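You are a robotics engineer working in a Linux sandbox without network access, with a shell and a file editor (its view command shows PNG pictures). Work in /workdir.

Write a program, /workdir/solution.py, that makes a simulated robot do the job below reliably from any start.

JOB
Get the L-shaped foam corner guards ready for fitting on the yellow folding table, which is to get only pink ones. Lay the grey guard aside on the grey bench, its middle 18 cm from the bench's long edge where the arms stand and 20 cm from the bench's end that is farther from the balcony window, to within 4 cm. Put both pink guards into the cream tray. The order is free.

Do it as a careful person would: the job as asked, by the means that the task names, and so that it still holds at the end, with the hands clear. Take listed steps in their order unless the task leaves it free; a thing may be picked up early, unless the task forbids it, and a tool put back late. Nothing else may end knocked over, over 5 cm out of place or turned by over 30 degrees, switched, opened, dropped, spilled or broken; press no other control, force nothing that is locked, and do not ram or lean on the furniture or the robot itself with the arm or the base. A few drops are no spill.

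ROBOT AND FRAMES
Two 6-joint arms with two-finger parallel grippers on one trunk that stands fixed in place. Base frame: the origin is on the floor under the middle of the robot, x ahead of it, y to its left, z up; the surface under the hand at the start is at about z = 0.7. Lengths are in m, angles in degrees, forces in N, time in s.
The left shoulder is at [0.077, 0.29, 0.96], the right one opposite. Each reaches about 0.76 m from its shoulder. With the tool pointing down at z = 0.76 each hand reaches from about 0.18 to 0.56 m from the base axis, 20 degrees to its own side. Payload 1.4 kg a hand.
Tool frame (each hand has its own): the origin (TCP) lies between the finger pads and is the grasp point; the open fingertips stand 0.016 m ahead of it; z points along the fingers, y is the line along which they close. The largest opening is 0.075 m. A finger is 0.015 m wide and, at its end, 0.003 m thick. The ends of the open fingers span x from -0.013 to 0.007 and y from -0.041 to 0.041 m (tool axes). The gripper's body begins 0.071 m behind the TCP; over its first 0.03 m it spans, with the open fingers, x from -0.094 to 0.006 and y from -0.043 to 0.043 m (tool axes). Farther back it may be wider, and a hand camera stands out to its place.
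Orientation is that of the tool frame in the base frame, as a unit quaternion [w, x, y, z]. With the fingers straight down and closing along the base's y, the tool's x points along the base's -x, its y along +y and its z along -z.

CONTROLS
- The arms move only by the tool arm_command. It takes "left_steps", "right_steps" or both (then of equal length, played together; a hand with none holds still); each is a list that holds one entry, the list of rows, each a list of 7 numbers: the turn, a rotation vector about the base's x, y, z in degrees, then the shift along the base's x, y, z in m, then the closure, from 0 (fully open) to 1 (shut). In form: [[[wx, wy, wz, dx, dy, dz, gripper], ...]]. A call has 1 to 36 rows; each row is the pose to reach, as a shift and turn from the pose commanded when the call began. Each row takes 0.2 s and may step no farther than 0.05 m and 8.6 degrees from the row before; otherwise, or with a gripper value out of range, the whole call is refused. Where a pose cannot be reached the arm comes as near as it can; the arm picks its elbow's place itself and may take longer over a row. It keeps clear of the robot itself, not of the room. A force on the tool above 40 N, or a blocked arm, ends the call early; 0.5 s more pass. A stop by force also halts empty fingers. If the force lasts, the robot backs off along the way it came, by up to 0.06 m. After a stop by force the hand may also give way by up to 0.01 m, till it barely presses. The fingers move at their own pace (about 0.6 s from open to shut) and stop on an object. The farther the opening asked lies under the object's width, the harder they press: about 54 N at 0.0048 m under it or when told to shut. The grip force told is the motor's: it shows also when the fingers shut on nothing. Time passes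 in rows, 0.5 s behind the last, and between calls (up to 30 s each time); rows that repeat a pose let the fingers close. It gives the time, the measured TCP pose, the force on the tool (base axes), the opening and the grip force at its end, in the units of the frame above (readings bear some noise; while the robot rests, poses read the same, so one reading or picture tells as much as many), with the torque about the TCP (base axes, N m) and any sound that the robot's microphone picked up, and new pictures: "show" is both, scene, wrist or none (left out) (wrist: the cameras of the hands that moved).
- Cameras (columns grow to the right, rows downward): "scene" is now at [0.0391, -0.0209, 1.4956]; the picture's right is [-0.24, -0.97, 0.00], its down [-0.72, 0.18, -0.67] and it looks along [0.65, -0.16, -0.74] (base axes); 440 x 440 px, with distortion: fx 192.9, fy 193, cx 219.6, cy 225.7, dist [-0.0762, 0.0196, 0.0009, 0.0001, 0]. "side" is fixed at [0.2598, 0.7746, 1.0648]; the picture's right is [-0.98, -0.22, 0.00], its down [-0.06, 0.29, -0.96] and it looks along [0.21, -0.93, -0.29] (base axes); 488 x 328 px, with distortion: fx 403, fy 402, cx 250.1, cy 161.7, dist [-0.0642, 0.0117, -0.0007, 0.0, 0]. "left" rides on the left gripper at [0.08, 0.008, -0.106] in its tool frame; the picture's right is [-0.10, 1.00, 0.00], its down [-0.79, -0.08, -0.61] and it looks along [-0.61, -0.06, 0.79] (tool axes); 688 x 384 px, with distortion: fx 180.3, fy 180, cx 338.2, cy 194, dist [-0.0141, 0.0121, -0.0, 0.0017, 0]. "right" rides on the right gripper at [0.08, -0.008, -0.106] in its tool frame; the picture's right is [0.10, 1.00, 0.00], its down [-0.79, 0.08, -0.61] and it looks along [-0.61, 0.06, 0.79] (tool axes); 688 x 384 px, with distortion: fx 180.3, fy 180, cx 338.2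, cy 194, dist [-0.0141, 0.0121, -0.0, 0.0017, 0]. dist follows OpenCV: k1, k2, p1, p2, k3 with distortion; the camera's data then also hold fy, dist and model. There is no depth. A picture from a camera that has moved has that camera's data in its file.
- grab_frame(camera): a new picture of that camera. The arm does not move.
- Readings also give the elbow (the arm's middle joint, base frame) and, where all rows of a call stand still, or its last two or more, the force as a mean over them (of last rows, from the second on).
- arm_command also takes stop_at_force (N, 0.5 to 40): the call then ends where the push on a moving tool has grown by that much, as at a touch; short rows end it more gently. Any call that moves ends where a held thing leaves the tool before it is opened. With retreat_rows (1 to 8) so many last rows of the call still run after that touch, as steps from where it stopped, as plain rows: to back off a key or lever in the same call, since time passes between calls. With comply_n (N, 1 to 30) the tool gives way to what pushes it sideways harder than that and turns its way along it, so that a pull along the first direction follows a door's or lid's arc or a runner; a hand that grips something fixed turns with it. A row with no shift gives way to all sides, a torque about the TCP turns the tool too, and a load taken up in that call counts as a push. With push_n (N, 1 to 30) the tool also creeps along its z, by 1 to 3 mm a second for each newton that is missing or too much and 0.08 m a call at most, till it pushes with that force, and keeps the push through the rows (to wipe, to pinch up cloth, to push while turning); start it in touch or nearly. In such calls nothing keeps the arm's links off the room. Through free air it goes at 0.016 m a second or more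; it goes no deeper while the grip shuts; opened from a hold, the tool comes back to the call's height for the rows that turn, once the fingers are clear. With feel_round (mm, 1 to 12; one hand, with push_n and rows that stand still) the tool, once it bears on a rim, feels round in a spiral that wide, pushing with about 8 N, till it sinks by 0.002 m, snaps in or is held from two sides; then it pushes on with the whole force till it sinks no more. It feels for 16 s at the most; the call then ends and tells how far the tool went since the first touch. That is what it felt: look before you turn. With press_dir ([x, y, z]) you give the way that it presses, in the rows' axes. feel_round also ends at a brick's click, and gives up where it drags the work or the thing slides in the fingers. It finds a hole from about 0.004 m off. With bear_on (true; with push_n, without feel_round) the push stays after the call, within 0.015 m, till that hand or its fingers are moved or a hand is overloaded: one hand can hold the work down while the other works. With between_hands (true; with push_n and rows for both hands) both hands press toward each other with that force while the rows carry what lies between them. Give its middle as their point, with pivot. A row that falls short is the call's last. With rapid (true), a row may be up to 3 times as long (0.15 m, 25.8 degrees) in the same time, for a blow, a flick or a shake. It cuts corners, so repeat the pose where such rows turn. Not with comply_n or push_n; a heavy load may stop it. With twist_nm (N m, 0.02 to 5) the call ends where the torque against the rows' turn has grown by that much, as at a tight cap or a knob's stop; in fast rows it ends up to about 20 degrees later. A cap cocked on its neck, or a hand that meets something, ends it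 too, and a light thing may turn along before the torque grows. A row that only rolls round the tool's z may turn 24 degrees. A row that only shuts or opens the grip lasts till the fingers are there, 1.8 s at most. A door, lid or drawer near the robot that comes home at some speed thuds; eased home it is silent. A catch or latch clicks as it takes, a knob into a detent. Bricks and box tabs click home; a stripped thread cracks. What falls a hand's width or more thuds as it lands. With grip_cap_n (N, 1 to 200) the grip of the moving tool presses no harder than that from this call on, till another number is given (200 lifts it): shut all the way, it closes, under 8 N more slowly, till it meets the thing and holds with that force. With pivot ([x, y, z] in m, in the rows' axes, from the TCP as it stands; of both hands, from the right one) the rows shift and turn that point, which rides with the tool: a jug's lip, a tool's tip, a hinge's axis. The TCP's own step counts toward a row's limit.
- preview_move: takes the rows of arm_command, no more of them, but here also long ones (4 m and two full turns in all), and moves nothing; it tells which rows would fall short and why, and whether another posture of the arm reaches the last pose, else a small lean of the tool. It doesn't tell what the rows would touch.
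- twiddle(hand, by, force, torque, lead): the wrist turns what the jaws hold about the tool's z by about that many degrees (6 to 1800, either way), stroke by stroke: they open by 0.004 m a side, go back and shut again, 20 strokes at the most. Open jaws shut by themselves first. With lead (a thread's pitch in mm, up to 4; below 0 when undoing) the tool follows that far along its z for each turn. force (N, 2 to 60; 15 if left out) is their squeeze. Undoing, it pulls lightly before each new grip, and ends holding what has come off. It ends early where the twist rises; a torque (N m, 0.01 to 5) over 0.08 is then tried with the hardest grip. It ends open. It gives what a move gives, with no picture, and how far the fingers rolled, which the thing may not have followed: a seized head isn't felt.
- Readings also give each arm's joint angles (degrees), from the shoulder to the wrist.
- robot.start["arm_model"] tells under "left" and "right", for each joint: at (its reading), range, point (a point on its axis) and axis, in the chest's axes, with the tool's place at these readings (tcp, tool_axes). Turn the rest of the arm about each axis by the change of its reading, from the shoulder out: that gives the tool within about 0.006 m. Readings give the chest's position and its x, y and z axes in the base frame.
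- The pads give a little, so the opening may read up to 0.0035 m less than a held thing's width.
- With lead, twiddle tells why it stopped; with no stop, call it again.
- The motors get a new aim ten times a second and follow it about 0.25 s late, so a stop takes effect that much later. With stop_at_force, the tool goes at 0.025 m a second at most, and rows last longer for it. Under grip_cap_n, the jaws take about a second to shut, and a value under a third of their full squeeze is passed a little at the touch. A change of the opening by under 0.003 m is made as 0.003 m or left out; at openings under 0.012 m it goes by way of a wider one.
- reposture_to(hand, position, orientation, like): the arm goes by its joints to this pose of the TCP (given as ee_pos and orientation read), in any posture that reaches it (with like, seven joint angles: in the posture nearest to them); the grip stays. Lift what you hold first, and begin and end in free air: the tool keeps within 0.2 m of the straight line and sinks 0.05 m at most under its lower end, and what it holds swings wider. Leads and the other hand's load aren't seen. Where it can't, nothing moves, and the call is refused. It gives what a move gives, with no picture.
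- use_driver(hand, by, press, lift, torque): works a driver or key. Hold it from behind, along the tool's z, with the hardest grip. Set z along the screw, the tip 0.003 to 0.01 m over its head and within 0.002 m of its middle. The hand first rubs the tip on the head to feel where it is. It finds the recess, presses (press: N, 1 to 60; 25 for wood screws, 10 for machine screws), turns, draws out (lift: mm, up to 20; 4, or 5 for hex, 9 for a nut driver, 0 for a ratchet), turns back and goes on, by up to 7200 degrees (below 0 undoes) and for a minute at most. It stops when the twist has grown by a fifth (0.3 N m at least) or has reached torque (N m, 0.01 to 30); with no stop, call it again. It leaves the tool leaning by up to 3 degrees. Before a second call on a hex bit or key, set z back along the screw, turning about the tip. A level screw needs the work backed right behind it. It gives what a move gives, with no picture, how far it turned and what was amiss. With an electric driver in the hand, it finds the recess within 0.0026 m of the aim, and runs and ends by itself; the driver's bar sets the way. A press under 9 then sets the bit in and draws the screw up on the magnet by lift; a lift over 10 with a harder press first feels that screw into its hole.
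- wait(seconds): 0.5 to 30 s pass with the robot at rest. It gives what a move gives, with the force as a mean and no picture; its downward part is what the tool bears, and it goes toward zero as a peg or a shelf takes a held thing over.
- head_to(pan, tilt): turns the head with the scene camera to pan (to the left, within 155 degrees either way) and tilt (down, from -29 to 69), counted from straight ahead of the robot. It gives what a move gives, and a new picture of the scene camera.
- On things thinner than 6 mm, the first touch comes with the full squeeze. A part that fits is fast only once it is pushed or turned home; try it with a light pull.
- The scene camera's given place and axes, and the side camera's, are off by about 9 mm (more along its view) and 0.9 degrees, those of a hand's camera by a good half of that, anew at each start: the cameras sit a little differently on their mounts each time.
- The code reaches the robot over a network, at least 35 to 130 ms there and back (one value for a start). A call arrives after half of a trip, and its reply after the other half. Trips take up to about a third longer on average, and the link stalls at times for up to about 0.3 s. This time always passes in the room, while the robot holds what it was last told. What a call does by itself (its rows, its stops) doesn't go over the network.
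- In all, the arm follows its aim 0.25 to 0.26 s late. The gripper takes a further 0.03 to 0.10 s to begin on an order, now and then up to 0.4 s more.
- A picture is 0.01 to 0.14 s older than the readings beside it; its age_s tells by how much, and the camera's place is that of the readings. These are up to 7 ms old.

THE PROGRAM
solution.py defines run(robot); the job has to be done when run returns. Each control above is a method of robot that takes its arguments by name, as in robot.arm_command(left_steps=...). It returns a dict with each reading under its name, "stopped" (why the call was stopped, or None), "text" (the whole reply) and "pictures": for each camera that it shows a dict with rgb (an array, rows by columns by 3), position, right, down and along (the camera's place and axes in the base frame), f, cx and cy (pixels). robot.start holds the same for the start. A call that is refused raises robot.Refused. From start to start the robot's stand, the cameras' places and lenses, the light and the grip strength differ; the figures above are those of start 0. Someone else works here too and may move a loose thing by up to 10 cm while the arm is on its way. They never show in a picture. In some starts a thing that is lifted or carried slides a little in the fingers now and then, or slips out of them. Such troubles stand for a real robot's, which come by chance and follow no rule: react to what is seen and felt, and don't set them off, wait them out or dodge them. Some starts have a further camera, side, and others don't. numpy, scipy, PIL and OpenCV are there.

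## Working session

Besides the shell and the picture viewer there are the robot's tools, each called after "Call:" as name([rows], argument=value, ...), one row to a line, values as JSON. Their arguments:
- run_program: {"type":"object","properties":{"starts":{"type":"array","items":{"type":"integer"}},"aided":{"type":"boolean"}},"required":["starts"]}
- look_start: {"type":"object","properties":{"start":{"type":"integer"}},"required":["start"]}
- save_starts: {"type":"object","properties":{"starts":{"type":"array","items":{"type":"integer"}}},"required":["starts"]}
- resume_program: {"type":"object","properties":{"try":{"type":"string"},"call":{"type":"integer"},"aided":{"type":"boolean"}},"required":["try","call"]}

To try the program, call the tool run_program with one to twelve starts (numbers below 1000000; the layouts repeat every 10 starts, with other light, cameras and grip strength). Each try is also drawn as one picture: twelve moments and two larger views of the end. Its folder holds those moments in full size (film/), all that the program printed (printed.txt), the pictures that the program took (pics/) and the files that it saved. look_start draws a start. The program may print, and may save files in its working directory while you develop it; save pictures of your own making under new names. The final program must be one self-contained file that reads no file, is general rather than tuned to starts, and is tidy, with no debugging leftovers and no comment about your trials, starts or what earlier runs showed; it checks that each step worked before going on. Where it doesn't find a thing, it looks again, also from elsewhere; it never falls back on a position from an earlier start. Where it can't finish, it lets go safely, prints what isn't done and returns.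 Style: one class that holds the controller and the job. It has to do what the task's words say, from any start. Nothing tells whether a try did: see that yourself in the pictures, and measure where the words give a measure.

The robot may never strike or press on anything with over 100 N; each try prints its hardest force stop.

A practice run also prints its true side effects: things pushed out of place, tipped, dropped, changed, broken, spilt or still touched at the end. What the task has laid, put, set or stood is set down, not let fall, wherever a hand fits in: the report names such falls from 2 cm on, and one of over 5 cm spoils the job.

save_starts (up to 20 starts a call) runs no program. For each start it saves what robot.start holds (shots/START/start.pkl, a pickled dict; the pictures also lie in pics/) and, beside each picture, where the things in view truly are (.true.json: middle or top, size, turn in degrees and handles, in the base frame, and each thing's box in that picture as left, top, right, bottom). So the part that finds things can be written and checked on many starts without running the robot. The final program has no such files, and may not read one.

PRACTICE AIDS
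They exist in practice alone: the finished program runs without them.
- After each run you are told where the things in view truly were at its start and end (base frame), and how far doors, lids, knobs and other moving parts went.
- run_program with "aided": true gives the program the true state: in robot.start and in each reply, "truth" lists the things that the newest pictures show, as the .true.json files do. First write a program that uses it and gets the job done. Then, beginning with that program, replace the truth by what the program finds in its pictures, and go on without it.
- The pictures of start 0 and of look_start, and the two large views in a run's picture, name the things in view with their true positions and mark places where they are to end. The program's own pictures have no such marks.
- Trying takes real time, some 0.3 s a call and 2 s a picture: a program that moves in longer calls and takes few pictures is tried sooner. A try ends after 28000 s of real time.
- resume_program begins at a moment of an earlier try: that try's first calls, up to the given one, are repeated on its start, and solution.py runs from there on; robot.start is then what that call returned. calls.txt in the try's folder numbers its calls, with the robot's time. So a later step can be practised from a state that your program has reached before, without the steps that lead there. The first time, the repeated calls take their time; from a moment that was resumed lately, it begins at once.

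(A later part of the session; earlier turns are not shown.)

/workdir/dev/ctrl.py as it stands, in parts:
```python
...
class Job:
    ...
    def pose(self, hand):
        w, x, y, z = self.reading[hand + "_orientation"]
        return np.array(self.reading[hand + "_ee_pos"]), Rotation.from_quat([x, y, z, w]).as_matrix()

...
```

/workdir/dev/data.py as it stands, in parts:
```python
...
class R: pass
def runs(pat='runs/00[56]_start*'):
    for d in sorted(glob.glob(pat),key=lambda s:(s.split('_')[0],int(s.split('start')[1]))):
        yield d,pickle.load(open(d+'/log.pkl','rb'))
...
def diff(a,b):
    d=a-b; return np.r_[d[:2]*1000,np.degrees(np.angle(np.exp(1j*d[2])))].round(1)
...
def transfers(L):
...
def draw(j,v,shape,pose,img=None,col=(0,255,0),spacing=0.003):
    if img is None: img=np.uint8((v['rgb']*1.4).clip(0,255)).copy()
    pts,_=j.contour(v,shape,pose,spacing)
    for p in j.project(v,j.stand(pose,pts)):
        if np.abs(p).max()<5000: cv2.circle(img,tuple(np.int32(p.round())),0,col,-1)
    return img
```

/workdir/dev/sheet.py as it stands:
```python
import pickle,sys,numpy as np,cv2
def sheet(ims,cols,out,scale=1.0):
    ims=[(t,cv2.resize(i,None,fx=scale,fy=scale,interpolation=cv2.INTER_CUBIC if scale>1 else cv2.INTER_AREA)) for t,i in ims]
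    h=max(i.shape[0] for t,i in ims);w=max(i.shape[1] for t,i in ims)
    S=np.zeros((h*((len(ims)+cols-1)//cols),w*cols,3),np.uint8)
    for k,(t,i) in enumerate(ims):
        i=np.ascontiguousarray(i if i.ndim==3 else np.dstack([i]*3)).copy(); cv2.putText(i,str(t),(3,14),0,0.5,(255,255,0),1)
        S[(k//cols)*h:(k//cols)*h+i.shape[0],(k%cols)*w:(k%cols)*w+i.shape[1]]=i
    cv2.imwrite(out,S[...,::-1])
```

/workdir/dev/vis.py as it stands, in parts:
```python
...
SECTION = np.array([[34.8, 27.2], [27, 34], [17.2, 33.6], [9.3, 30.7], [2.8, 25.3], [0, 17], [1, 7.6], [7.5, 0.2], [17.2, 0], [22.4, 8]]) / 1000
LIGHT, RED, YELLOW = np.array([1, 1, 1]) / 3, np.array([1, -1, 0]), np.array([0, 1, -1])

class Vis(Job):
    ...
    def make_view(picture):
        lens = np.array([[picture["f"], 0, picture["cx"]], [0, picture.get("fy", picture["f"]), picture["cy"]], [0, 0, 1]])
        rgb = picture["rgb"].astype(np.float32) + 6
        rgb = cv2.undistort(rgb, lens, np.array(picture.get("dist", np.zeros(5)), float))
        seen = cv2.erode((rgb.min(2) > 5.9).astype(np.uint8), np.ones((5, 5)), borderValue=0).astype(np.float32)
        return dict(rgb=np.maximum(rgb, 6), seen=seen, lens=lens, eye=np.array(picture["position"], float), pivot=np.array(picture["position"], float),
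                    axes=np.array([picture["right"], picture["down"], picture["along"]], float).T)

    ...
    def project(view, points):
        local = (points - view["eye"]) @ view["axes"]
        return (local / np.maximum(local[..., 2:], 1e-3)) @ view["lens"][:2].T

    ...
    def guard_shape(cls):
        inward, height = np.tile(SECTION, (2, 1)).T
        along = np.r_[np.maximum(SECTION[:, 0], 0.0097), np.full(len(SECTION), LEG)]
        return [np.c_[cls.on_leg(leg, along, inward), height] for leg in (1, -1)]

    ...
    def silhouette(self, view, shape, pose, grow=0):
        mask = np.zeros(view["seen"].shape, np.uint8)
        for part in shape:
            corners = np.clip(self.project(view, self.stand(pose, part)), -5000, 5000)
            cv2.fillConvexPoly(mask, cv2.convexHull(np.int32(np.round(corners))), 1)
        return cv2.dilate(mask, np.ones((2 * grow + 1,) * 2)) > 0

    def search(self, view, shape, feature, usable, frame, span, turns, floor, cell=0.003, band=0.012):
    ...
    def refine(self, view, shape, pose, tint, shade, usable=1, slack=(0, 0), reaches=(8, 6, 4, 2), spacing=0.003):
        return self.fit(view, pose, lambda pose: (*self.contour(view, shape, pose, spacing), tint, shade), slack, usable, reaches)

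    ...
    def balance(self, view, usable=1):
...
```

View /workdir/view/s.png

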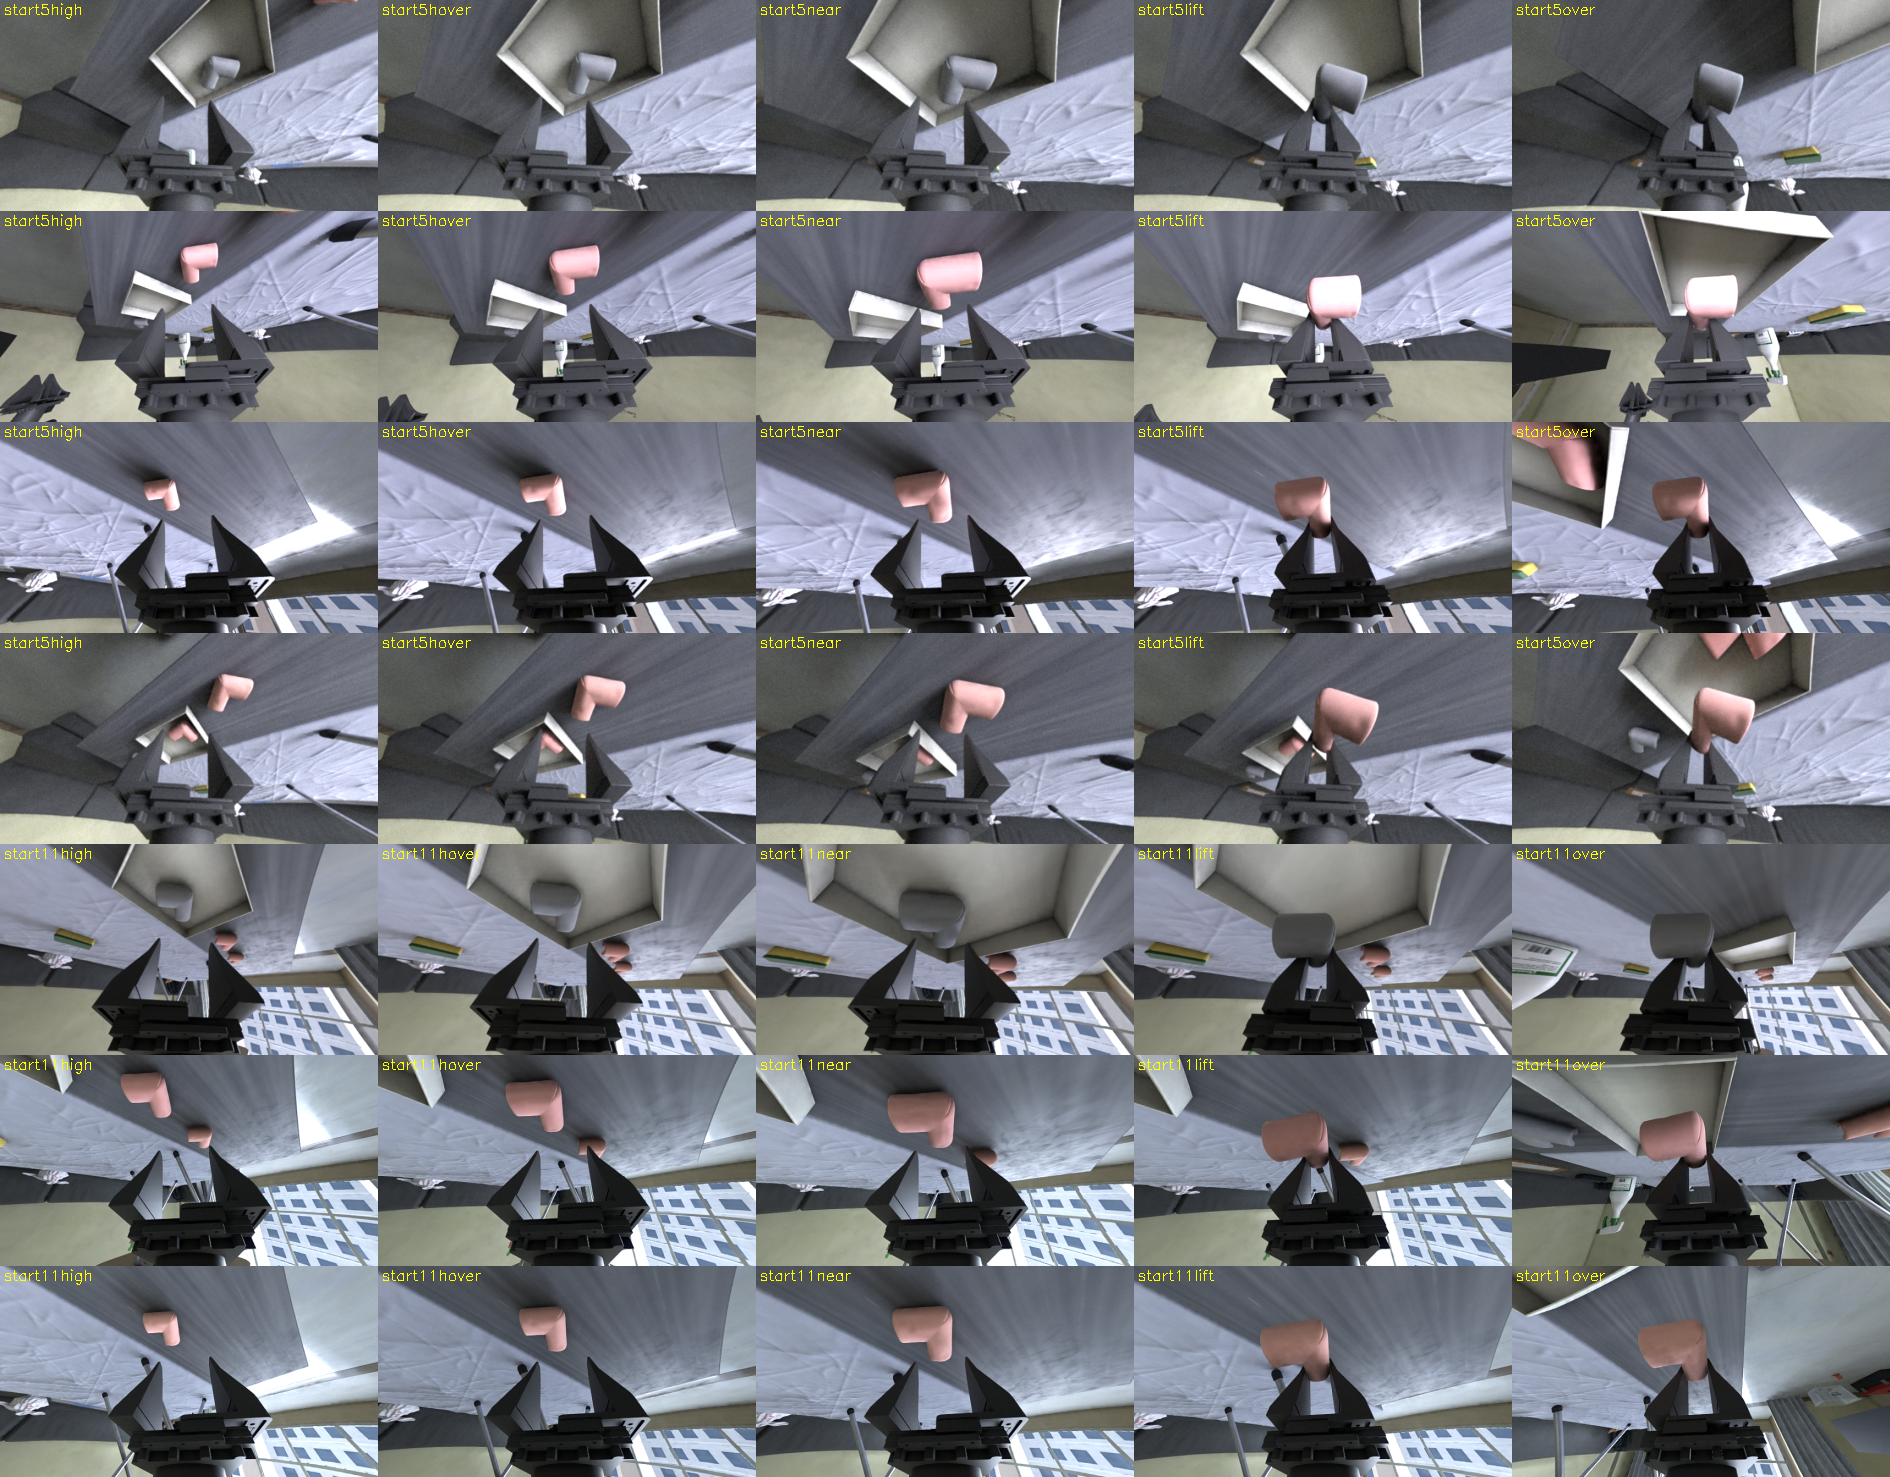

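```bash
cd /workdir && cat >> dev/vis.py <<'E'

    def hand_view(self, hand):
        view = self.make_view(self.reading["pictures"][hand])
        place, axes = self.pose(hand)
        half = self.reading[hand + "_opening"] / 2
        finger = np.array([[x, half + y, z] for x, y, z in FINGER])
        body = np.array([[x, y, z] for x in (-0.094, 0.02) for y in (-0.06, 0.06) for z in (-0.06, -0.09)])
        view["pivot"] = place
        view["seen"] *= ~self.cover(view, [place + part @ axes.T for part in (finger, finger * [1, -1, 1], body)], 6)
        self.balance(view)
        return view

    def cover(self, view, parts, grow=0):
        mask = np.zeros(view["seen"].shape, np.uint8)
        for part in parts:
            corners = np.clip(self.project(view, part), -5000, 5000)
            cv2.fillConvexPoly(mask, cv2.convexHull(np.int32(np.round(corners))), 1)
        return cv2.dilate(mask, np.ones((2 * grow + 1,) * 2)) > 0
E
sed -i 's/^LIGHT, RED/FINGER = [(-0.013, 0, 0.016), (0.007, 0.004, 0.016), (0.007, 0, 0.016), (0.02, 0, -0.06), (0.02, 0.028, -0.055), (-0.05, 0, -0.06), (-0.05, 0.028, -0.055)]\nLIGHT, RED/' dev/vis.py
cat > dev/t12.py <<'E'
from data import *
from vis import *
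from sheet import sheet
ims=[]
TURNS=np.radians(np.arange(-30,31,10))
rng=np.random.default_rng(0)
rows=[]
for d,L in runs():
    r=R(); r.start=L[0][1]; j=Vis(r)
    for n,c in enumerate(transfers(L)):
        T=c['T']; j.bench=T['bench']; j.tray=T['tray']; h=c['hand']; G=j.guard_shape()
        if 'down' not in c: continue
        tcp=np.array(c['down'][h+'_ee_pos'])
        g=min(T['pink']+[T['grey']],key=lambda p:np.linalg.norm(p[:2]-tcp[:2])); grey=g is T['grey']
        out=''
        for tag in ('high','hover','near'):
            t0=time.time(); j.reading=c[tag]; v=j.hand_view(h)
            guess=g+rng.normal(0,1,3)*[0.01,0.01,0.1]
            us=np.ones(v['seen'].shape,bool)
            for o in T['pink']+[T['grey']]:
                if o is not g: us&=~j.silhouette(v,G,o,3)
            if grey: f,fl,tint,shade=-v['yellow'],0.04,-3*YELLOW,0.5
            else: f,fl,tint,shade=v['red'].clip(0,0.2),0.1,2*RED,0.2
            s,p=j.search(v,G,f,us,guess,[0.05,0.05],TURNS,fl,0.002,0.01)
            q,p2,v2=j.refine(v,G,p,tint,shade,us,(0.006,0.03))
            out+=f' | {s:.2f} {q:.2f} {diff(p2,g)} {(v2["change"]*[1000,57,57]).round()}'
            if tag!='high':
                im=draw(j,v2,G,p2); im=draw(j,v,G,p,im,(0,0,255)); e=cv2.Canny(np.uint8(v['seen']*255),50,100)>0; im[e]=(255,255,0)
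                ims.append((f'{d[14:]} {tag} {s:.2f} {q:.2f}',im[20:300,190:490],grey))
        print(d[14:],h[0],'G' if grey else 'P',out)
sheet([i[:2] for i in ims if i[2]],6,'view/s.png',1.0)
sheet([i[:2] for i in ims if not i[2]][1::2][:30],6,'view/s2.png',1.0)
E
python3 dev/t12.py
```

```text
5 r G  | 0.72 0.78 [18.8  2.1 -4.9] [ 6.  0. -1.] | 0.74 0.87 [14.2  3.4 -3.7] [ 7.  1. -0.] | 0.77 0.82 [11.5  4.4 -3.6] [6. 1. 0.]
5 l P  | 0.73 0.80 [-1.9  1.5  1.7] [ 6. -0. -0.] | 0.61 0.74 [-3.4 -1.5  1.7] [ 7. -0. -0.] | 0.62 0.73 [-4.5 -2.8  1.1] [ 8. -1.  1.]
5 l P  | 0.79 0.76 [2.7 1.5 2.1] [ 4.  0. -0.] | 0.81 0.73 [ 1.5 -1.1  1.8] [5. 0. 0.] | 0.78 0.73 [ 0.7 -3.7  2.2] [5. 0. 0.]
5 r P  | 0.72 0.74 [13.7 12.6 -2.9] [ 8.  1. -0.] | 0.72 0.74 [ 9.4 14.1 -3.3] [ 7.  1. -0.] | 0.75 0.65 [ 6.5 13.5 -3.5] [6. 1. 0.]
1 r G  | 0.70 0.57 [13.5 22.1 -0.3] [-1.  1.  0.] | 0.69 0.43 [14.  26.6 -0.5] [-4.  1. -0.] | 0.60 0.58 [20.1 33.4  1. ] [-6.  0.  0.]
1 l P  | 0.80 0.74 [-1.   3.9 -3.3] [-4.  0.  1.] | 0.77 0.70 [ 0.1  2.4 -2.6] [-2.  1.  1.] | 0.79 0.75 [-0.2  0.1 -2.5] [-1.  1.  0.]
1 l P  | 0.82 0.87 [-2.9  0.9 -3.9] [-3.  1.  0.] | 0.83 0.73 [-2.7  0.2 -3.5] [-4.  1.  0.] | 0.80 0.76 [-2.3 -0.4 -3.3] [-3.  1.  0.]
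1 r P  | 0.74 0.75 [-1.7 19.4  1.2] [ 7.  1. -0.] | 0.72 0.82 [-3.  16.7  1.3] [8. 1. 0.] | 0.55 0.57 [-3.7 20.   1.4] [ 8. -0.  0.]
2 r G  | 0.76 0.80 [ 0.6 -7.  -1.1] [-8. -0.  0.] | 0.77 0.80 [ 2.9 -6.7 -1.1] [-7. -0.  0.] | 0.78 0.80 [ 4.7 -5.8 -1.4] [-6. -0.  1.]
2 l P  | 0.67 0.84 [ 4.  -4.6 -3.7] [ 7. -1. -1.] | 0.66 0.79 [ 3.7 -3.8 -3.6] [ 7. -0. -0.] | 0.72 0.80 [ 2.6 -2.6 -3.4] [ 6. -1. -0.]
2 l P  | 0.77 0.77 [ 0.1 -3.1 -2. ] [ 5. -0. -0.] | 0.79 0.79 [-0.8 -1.8 -1.9] [ 4. -0. -0.] | 0.82 0.81 [-1.8 -0.8 -1.9] [ 3. -0. -0.]
2 r P  | 0.79 0.81 [ 3.7 -4.6  0.1] [-9. -0.  1.] | 0.79 0.85 [ 4.2 -4.2  0.2] [-7. -0.  0.] | 0.79 0.75 [ 5.1 -2.7 -0. ] [-6. -0.  0.]
3 r G  | 0.77 0.72 [ 4.9 -4.  -3.3] [ 0. -0. -0.] | 0.78 0.71 [ 3.9 -3.4 -3.9] [0. 0. 0.] | 0.81 0.80 [ 2.9 -3.6 -3.5] [ 1. -0.  0.]
3 l P  | 0.80 0.77 [ -1.  -11.8   1.6] [-2. -0.  1.] | 0.84 0.87 [  0.1 -11.3   1.2] [-2. -1.  1.] | 0.82 0.67 [ -0.2 -11.9   1.3] [-2. -1.  1.]
3 l P  | 0.80 0.78 [  0.7 -13.    1.1] [-2. -0.  1.] | 0.84 0.82 [  0.7 -12.5   1.4] [-3. -1.  1.] | 0.81 0.74 [  0.7 -11.    1.6] [-2. -1.  1.]
4 r G  | 0.67 0.83 [4.6 3.2 0.6] [-5. -0.  1.] | 0.68 0.80 [3.5 4.  0.4] [-4. -0.  0.] | 0.63 0.77 [3.  5.  0.6] [-3. -1.  0.]
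4 l P  | 0.83 0.74 [ 6.4 -7.9  0.8] [ 0. -1.  0.] | 0.80 0.74 [ 6.3 -8.5  2.6] [ 0. -1. -0.] | 0.76 0.63 [ 6.4 -9.5  3. ] [ 2. -0.  0.]
4 l P  | 0.81 0.77 [ 3.5 -8.4  1.5] [ 2. -0.  0.] | 0.82 0.67 [ 4.9 -9.3  2.7] [2. 0. 0.] | 0.76 0.76 [ 5.4 -9.9  2.8] [2. 0. 0.]
4 r P  | 0.78 0.73 [2.5 3.6 1.2] [-5. -0.  0.] | 0.73 0.82 [3.1 6.3 0.7] [-5. -1.  0.] | 0.66 0.73 [0.5 6.3 0.7] [-4. -1. -0.]
6 r G  | 0.76 0.76 [ 0.1  5.3 -3.9] [ 3.  0. -0.] | 0.79 0.79 [-0.4  5.  -3. ] [5. 0. 0.] | 0.81 0.80 [-0.6  4.1 -3.7] [5. 1. 0.]
6 l P  | 0.64 0.82 [  7.7 -14.    0.2] [11. -1. -1.] | 0.65 0.84 [  5.  -14.   -0.1] [11. -1. -0.] | 0.61 0.80 [  2.4 -14.5  -0.1] [10. -1.  0.]
6 l P  | 0.62 0.86 [ 7.6 -3.1 -0.8] [12. -0. -1.] | 0.63 0.83 [ 4.7 -4.6 -0.4] [11.  0. -1.] | 0.64 0.82 [ 2.5 -4.9 -0.5] [10. -0. -0.]
8 r G  | 0.75 0.84 [ 1.2  7.7 -0. ] [ 9.  0. -0.] | 0.76 0.82 [0.8 6.1 0.3] [10.  0. -0.] | 0.78 0.75 [-0.1  6.   0.2] [10.  0.  0.]
8 r P  | 0.70 0.72 [-4.   3.3  2.4] [10.  1. -0.] | 0.70 0.77 [-5.9  3.   1.8] [11.  0.  0.] | 0.58 0.41 [-2.   9.3 -0. ] [ 6.  2. -0.]
8 l P  | 0.74 0.75 [ 6.1 -6.5  2.8] [ 8. -1. -1.] | 0.76 0.82 [ 4.3 -4.7  2.9] [ 8. -1. -1.] | 0.60 0.53 [8.3 0.9 1.8] [ 5.  0. -0.]
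9 r G  | 0.77 0.88 [11.1  3.7 -4.5] [ 3.  0. -0.] | 0.79 0.85 [ 7.8  6.4 -4.5] [ 4.  0. -0.] | 0.77 0.80 [ 6.1  7.5 -4.9] [ 3.  0. -0.]
9 l P  | 0.72 0.81 [ 8.8 -8.4 -4.1] [ 2. -0. -1.] | 0.76 0.76 [ 6.5 -8.1 -4.4] [ 1.  0. -1.] | 0.82 0.76 [ 4.5 -8.5 -4.4] [ 1. -0. -1.]
9 l P  | 0.80 0.79 [ 1.  -3.3 -2.9] [-2.  0.  0.] | 0.81 0.76 [-0.2 -2.7 -2.9] [-4.  1.  0.] | 0.81 0.77 [-1.9 -2.2 -2.8] [-4.  0. -0.]
9 r P  | 0.78 0.83 [-5.5 14.7 -2.7] [5. 1. 0.] | 0.76 0.82 [-8.8 13.4 -2.8] [7. 1. 1.] | 0.78 0.84 [-10.8  13.2  -3.1] [6. 1. 1.]
10 r G  | 0.78 0.80 [-15.1   6.2   4.9] [ 4. -0.  0.] | 0.78 0.75 [-9.5  4.7  4.3] [ 6. -0.  0.] | 0.80 0.72 [-6.6  5.3  4.5] [ 9. -1.  1.]
10 l P  | 0.73 0.69 [ 13.8 -12.9  -0.8] [ 4. -0. -0.] | 0.73 0.81 [  8.1 -11.6  -0.6] [ 4. -1. -0.] | 0.75 0.83 [  5.2 -10.5  -0.6] [ 3. -1. -0.]
10 l P  | 0.71 0.79 [12.1 -1.6 -0.6] [ 7. -0. -1.] | 0.70 0.76 [ 8.2 -1.5 -1.1] [ 6.  0. -1.] | 0.70 0.79 [ 5.5 -1.8 -1.1] [ 5.  0. -0.]
11 r G  | 0.68 0.52 [ 7.4 12.3 -0. ] [ 5.  1. -0.] | 0.64 0.38 [11.7 22.1  0.1] [ 1.  0. -0.] | 0.58 0.42 [28.7 47.3 -0.3] [-7. -0.  0.]
11 l P  | 0.83 0.78 [-5.3 -5.7 -2.7] [-1.  0.  1.] | 0.80 0.77 [-4.4 -6.  -1.8] [1. 1. 1.] | 0.76 0.79 [-4.4 -6.6 -1.4] [2. 1. 1.]
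11 l P  | 0.83 0.87 [-7.4 -6.3 -2.6] [1. 0. 0.] | 0.83 0.82 [-6.4 -7.7 -2.5] [1. 1. 0.] | 0.83 0.73 [-6.1 -7.8 -2.3] [2. 1. 0.]
11 r P  | 0.65 0.75 [-1.3  7.7  0.3] [15.  1. -1.] | 0.62 0.78 [-1.3  6.1  0.7] [15.  1. -0.] | 0.42 0.27 [ 4.  16.  17.9] [ 3. -0.  0.]
12 r G  | 0.76 0.84 [ 2.7  4.6 -2.2] [-4. -1.  0.] | 0.77 0.78 [ 3.9  4.7 -1. ] [-1. -0.  0.] | 0.79 0.69 [ 5.2  5.2 -0.5] [-1. -0.  0.]
12 l P  | 0.78 0.69 [ 0.3 -6.3 -4. ] [ 0. -0. -0.] | 0.83 0.73 [-1.1 -4.7 -3.7] [ 1. -0. -0.] | 0.76 0.81 [-2.  -3.6 -4. ] [ 2. -0. -0.]
12 l P  | 0.82 0.72 [  0.3 -10.9  -2.5] [-0.  0.  0.] | 0.80 0.68 [-1.1 -9.1 -2.3] [-0. -0.  0.] | 0.82 0.79 [-2.7 -8.1 -2.3] [ 0. -0. -0.]
12 r P  | 0.80 0.74 [ 2.6 -0.8  1.4] [-4. -0.  0.] | 0.83 0.69 [ 3.3  0.9 -0.8] [-2. -0.  0.] | 0.81 0.64 [ 5.   2.7 -0.8] [-2. -1.  0.]
13 r G  | 0.76 0.80 [10.7 -0.1 -2.6] [ 4.  0. -0.] | 0.79 0.82 [ 8.9  1.4 -2.8] [ 5.  0. -0.] | 0.80 0.82 [ 7.7  2.7 -3.2] [ 5. -0.  0.]
13 l P  | 0.80 0.80 [-5.2 -2.8  0.1] [ 3. -1.  0.] | 0.79 0.77 [-3.6 -3.   0.6] [ 4. -1.  0.] | 0.70 0.73 [-3.4 -4.6  0.7] [ 6. -1.  1.]
13 l P  | 0.79 0.78 [-3.9 -3.5  1. ] [ 1. -1.  0.] | 0.76 0.73 [-2.9 -3.9  0.4] [ 3. -1.  1.] | 0.71 0.70 [-2.8 -3.6  1.1] [ 5. -1.  1.]
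14 r G  | 0.72 0.91 [-3.2 -8.4  0.3] [ 7. -0. -0.] | 0.71 0.88 [-2.6 -6.4  0.5] [ 9. -0. -0.] | 0.63 0.58 [ 7.5  8.8 -0.9] [-2.  2. -1.]
14 l P  | 0.83 0.80 [9.1 4.3 1.5] [ 1. -0.  0.] | 0.82 0.78 [8.1 4.9 2.2] [ 2. -0.  0.] | 0.75 0.73 [7.1 3.3 2.5] [ 2. -0.  0.]
14 l P  | 0.81 0.91 [6.5 4.5 1.6] [-1.  0.  0.] | 0.83 0.83 [6.4 3.5 2.3] [-1.  0.  0.] | 0.83 0.76 [6.7 3.2 2.5] [0. 0. 0.]
14 r P  | 0.77 0.86 [ 3.8 -6.7  0.5] [ 5. -0.  0.] | 0.73 0.77 [ 2.7 -6.4  0.5] [ 9. -0.  0.] | 0.60 0.55 [ 2.3 -0.9 -1.5] [7. 0. 1.]
```

View /workdir/view/s.png

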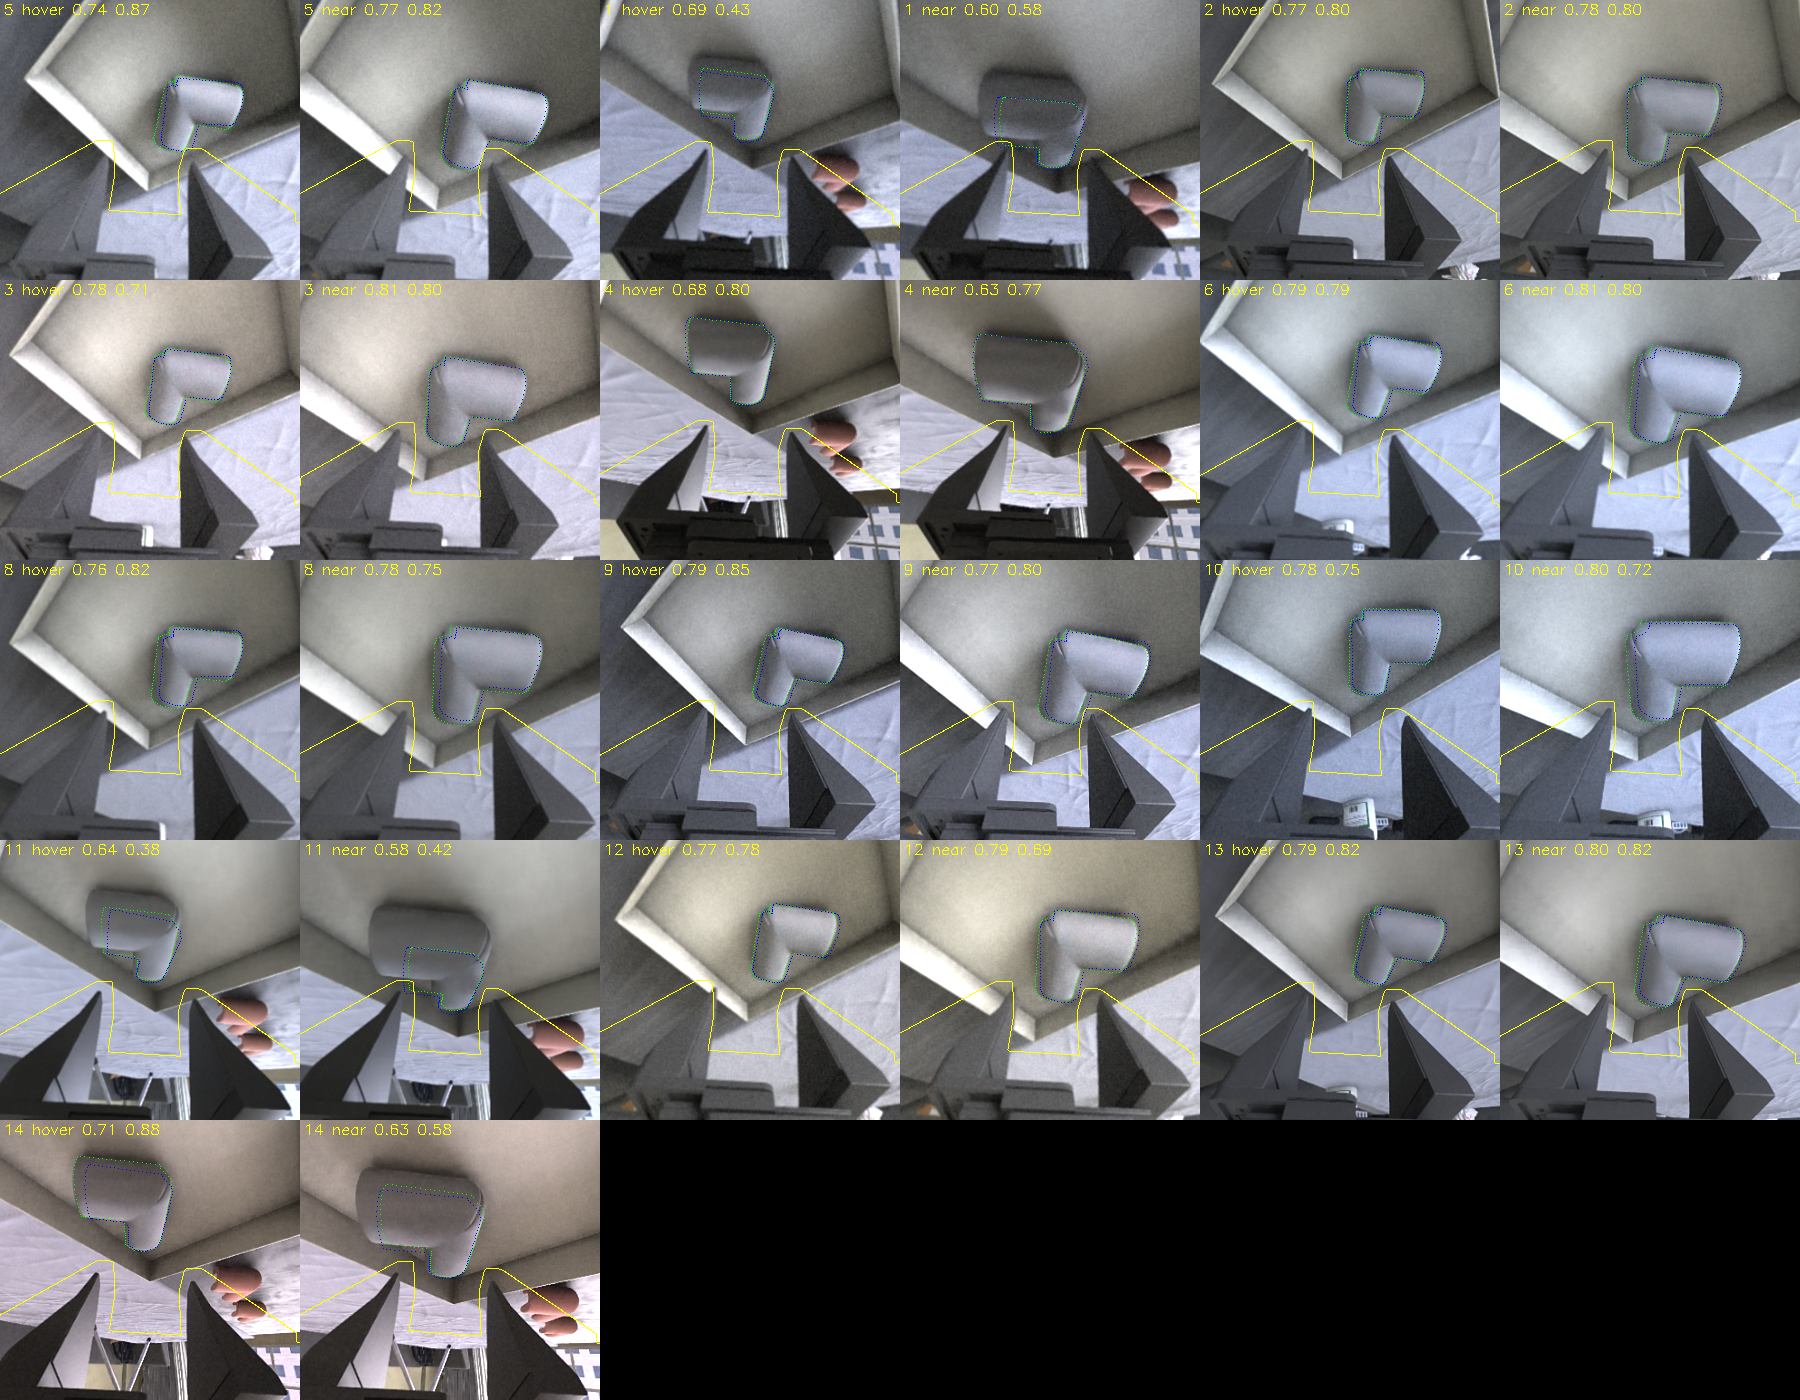

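View /workdir/view/s2.png

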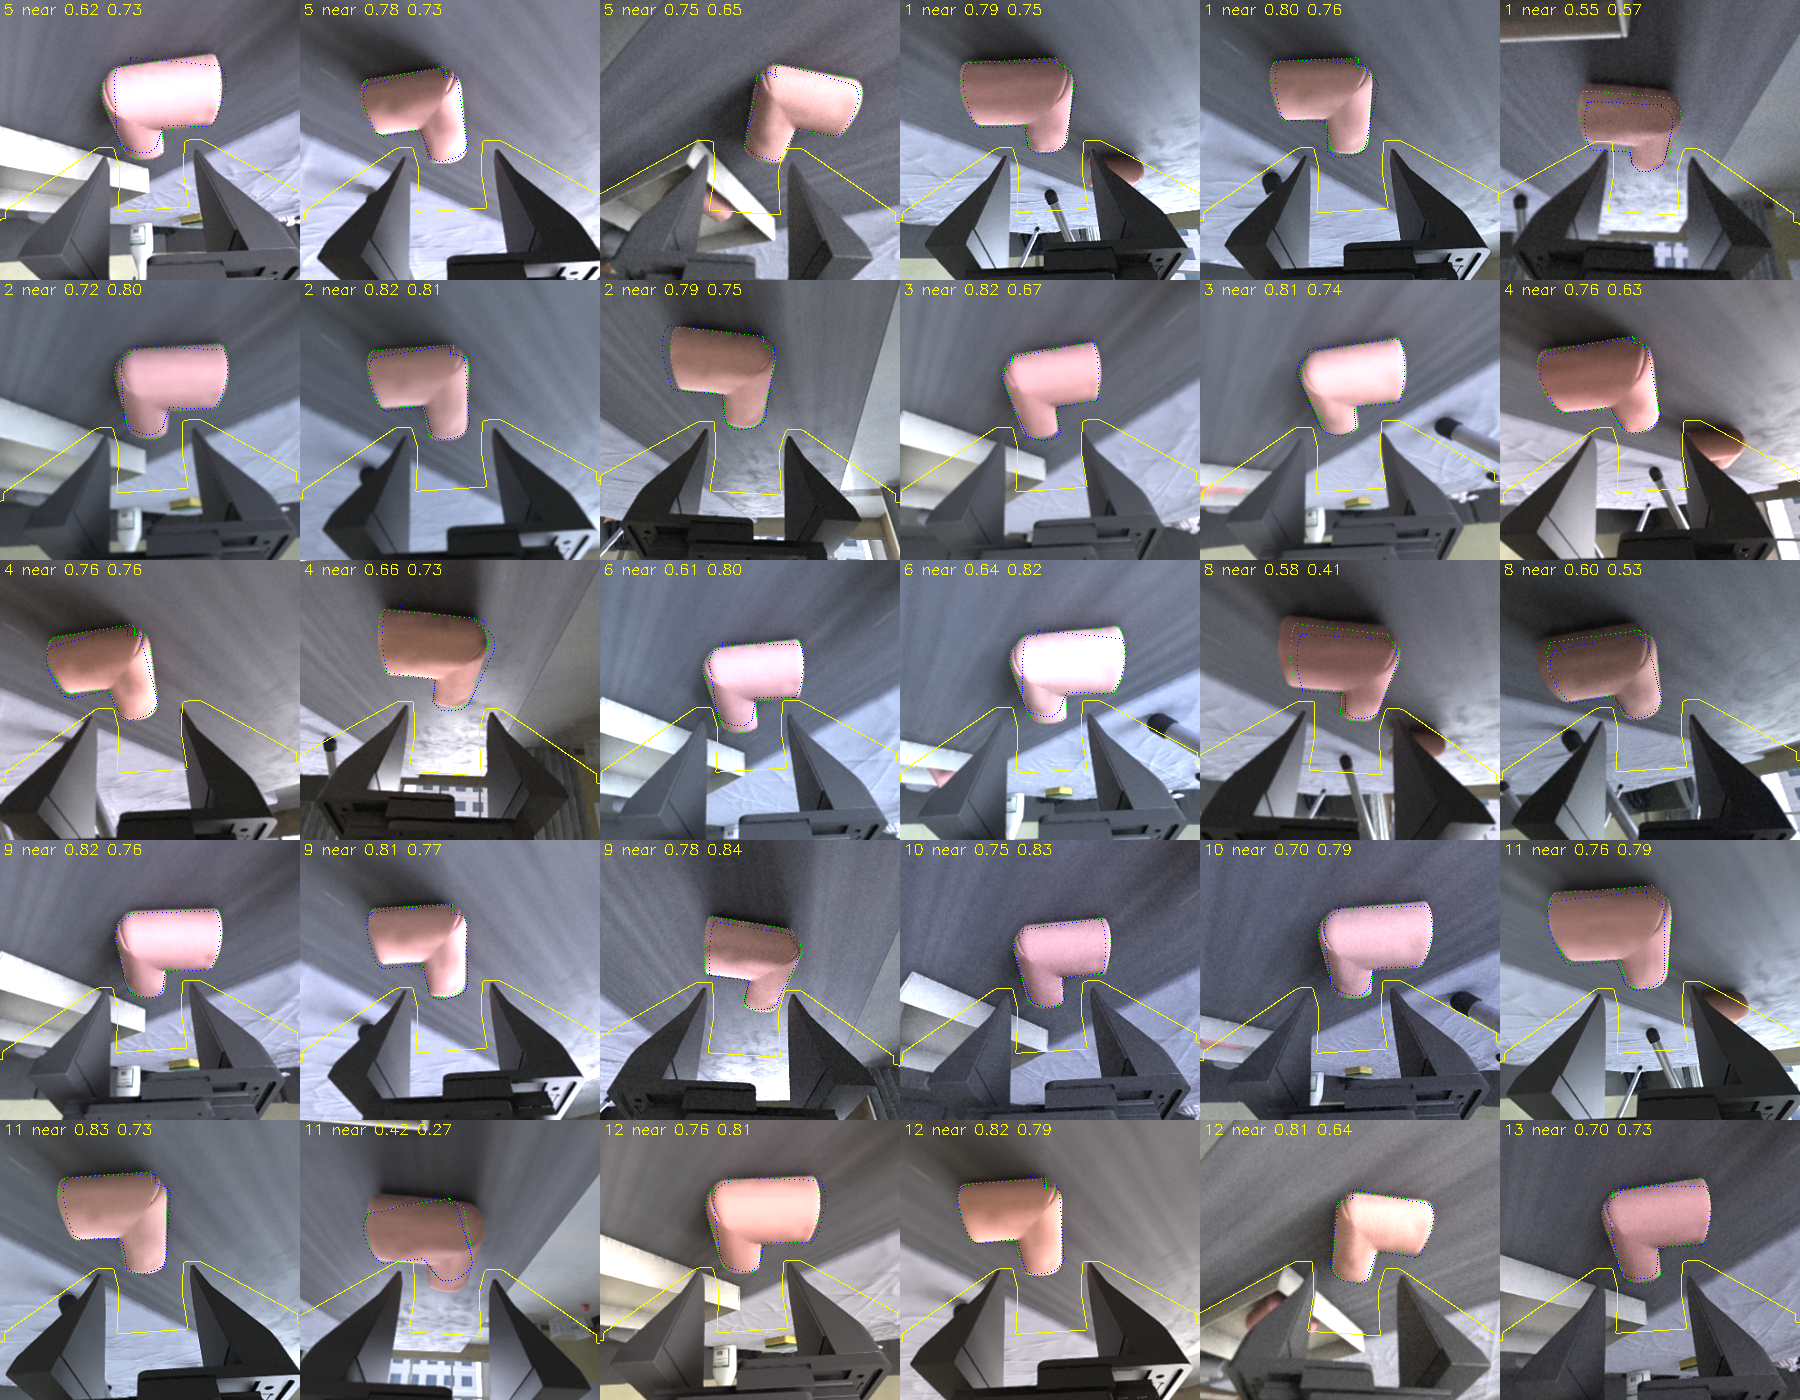

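```bash
cd /workdir && cat > dev/t13.py <<'E'
from data import *
from vis import *
from sheet import sheet
ims=[]
TURNS=np.radians(np.arange(-30,31,10))
rng=np.random.default_rng(0)
rows=[]
for d,L in runs():
    if d[14:] not in ('1','11','14','8'): continue
    r=R(); r.start=L[0][1]; j=Vis(r)
    for n,c in enumerate(transfers(L)):
        T=c['T']; j.bench=T['bench']; j.tray=T['tray']; h=c['hand']; G=j.guard_shape()
        if 'down' not in c or h!='right': continue
        tcp=np.array(c['down'][h+'_ee_pos'])
        g=min(T['pink']+[T['grey']],key=lambda p:np.linalg.norm(p[:2]-tcp[:2])); grey=g is T['grey']
        out=''
        for tag in ('high','hover','near'):
            t0=time.time(); j.reading=c[tag]; v=j.hand_view(h)
            guess=g+rng.normal(0,1,3)*[0.01,0.01,0.1]
            us=np.ones(v['seen'].shape,bool)
            for o in T['pink']+[T['grey']]:
                if o is not g: us&=~j.silhouette(v,G,o,3)
            if grey: f,fl,tint,shade=-v['yellow'],0.04,-3*YELLOW,0.5
            else: f,fl,tint,shade=v['red'].clip(0,0.2),0.1,2*RED,0.2
            s,p=j.search(v,G,f,us,guess,[0.05,0.05],TURNS,fl,0.002,0.01)
            ray=np.r_[p[:2]-v['eye'][:2],0]; ray/=np.linalg.norm(ray)
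            fits=[j.refine(v,G,p+k*ray,tint,shade,us,(0.006,0.03),reaches=(10,8,6,4,2)) for k in (-0.03,-0.02,-0.01,0,0.01)]
            q,p2,v2=max(fits,key=lambda f:f[0])
            print(d[14:],'G' if grey else 'P',tag,' '.join(f'{f[0]:.2f}{diff(f[1],g).round()}{f[2]["change"][0]*1000:.0f}' for f in fits))
            im=draw(j,v2,G,p2)
            ims.append((f'{d[14:]} {tag} {s:.2f} {q:.2f}',im[50:210,250:410],grey))
sheet([i[:2] for i in ims],6,'view/s.png',2.0)
E
python3 dev/t13.py
```

```text
1 G high 0.42[ 5. 16.  2.]-5 0.77[ 4. 12.  0.]9 0.77[ 4. 12.  1.]9 0.69[ 5. 13.  0.]8 0.54[34. 47. -4.]-3
1 G hover 0.35[-6.  4. -0.]3 0.72[ 2. 10.  1.]9 0.68[ 2. 11.  2.]8 0.54[14. 24.  1.]-5 0.45[30. 45.  0.]-11
1 G near 0.70[2. 7. 1.]8 0.73[2. 7. 1.]8 0.53[12. 23.  3.]2 0.55[22. 36.  1.]-5 0.61[24. 38.  2.]-5
1 P high 0.35[-4.  3. -0.]4 0.77[-2. 18.  1.]7 0.77[-2. 18.  1.]7 0.78[-2. 18.  1.]7 0.74[-1. 19.  1.]7
1 P hover 0.34[-6. -1.  4.]2 0.47[-3. 16.  2.]6 0.77[-3. 17.  1.]8 0.82[-3. 17.  1.]8 0.80[-3. 17.  1.]8
1 P near 0.26[-6. -5.  5.]3 0.39[-5.  8.  3.]5 0.75[-4. 14.  1.]7 0.74[-4. 14.  1.]7 0.52[-4. 20.  2.]7
8 G high 0.18[-20.  12.   6.]-2 0.37[-1. 13. -2.]4 0.86[1. 8. 0.]9 0.86[1. 8. 0.]9 0.85[2. 8. 0.]9
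8 G hover 0.15[-14.  15.   7.]-3 0.35[-8. 16.  1.]5 0.81[1. 6. 0.]10 0.77[1. 6. 0.]10 0.81[1. 6. 0.]10
8 G near 0.19[-19.  21.   4.]-2 0.31[-10.  16.   0.]8 0.80[-0.  6.  0.]10 0.76[-0.  6.  0.]10 0.78[-0.  6.  0.]10
8 P high 0.32[-10.  -3.   2.]7 0.40[-10.  -2.   3.]6 0.75[-4.  3.  2.]11 0.71[-4.  3.  2.]10 0.73[-4.  3.  2.]11
8 P hover 0.24[-17.  -9.   7.]1 0.42[-11.  -2.   2.]9 0.76[-6.  3.  2.]11 0.71[-6.  3.  2.]11 0.71[-6.  3.  2.]11
8 P near 0.23[-18.  -8.   1.]7 0.41[-11.  -2.   1.]11 0.68[-6.  1.  2.]11 0.62[-4.  4.  1.]10 0.36[ 4. 18.  1.]2
11 G high 0.33[-2.  2.  4.]8 0.84[-2.  3.  1.]16 0.81[-2.  3.  1.]16 0.49[15. 20. -2.]-1 0.52[ 8. 12. -0.]5
11 G hover 0.35[-3.  2.  1.]11 0.80[-3.  2.  1.]16 0.80[-3.  2.  1.]16 0.42[ 7. 14. -3.]5 0.39[23. 36.  1.]-6
11 G near 0.83[-4.  1.  1.]16 0.46[ 6. 17.  2.]7 0.43[18. 32.  1.]0 0.40[28. 47.  0.]-6 0.43[30. 49.  0.]-7
11 P high 0.28[-0.  4. -0.]7 0.76[-2.  7.  0.]14 0.78[-1.  7.  0.]15 0.68[-1.  8.  0.]14 0.77[-1.  8.  0.]15
11 P hover 0.16[ 1. -8. 10.]-1 0.14[ 0. -2.  8.]4 0.81[-2.  6.  1.]15 0.76[-2.  6.  1.]15 0.72[-2.  6.  1.]15
11 P near 0.14[ 5. -8. 31.]-1 0.16[ 2.  1. 24.]2 0.19[ 5. 14. 25.]-0 0.23[ 4. 16. 18.]3 0.62[-1.  4.  2.]14
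14 G high 0.25[-17. -22.   0.]-1 0.40[-12. -17.   1.]4 0.88[-3. -8.  0.]7 0.89[-3. -8.  0.]7 0.88[-3. -8.  0.]7
14 G hover 0.27[-15. -17.   0.]0 0.42[ -7. -11.   0.]8 0.86[-3. -7.  1.]9 0.85[-3. -7.  1.]9 0.44[12. 11. -1.]-4
14 G near 0.32[-10. -11.   1.]5 0.83[-2. -6.  1.]10 0.62[ 0. -2. -0.]7 0.52[ 9. 10. -1.]-2 0.48[19. 24.  0.]-8
14 P high 0.20[ -0. -26.  -3.]0 0.38[  2. -16.  -0.]4 0.86[ 4. -7.  0.]5 0.82[ 4. -7.  1.]5 0.84[ 4. -7.  1.]5
14 P hover 0.20[ -0. -26.   1.]1 0.34[  1. -18.   1.]7 0.78[ 3. -6.  0.]9 0.80[ 3. -6.  0.]9 0.75[ 3. -6.  0.]9
14 P near 0.22[ -2. -19.  -1.]6 0.75[ 2. -7.  0.]10 0.83[ 3. -6.  1.]9 0.44[ 1.  9. -2.]-1 0.37[ 1. 17. -1.]-3
```

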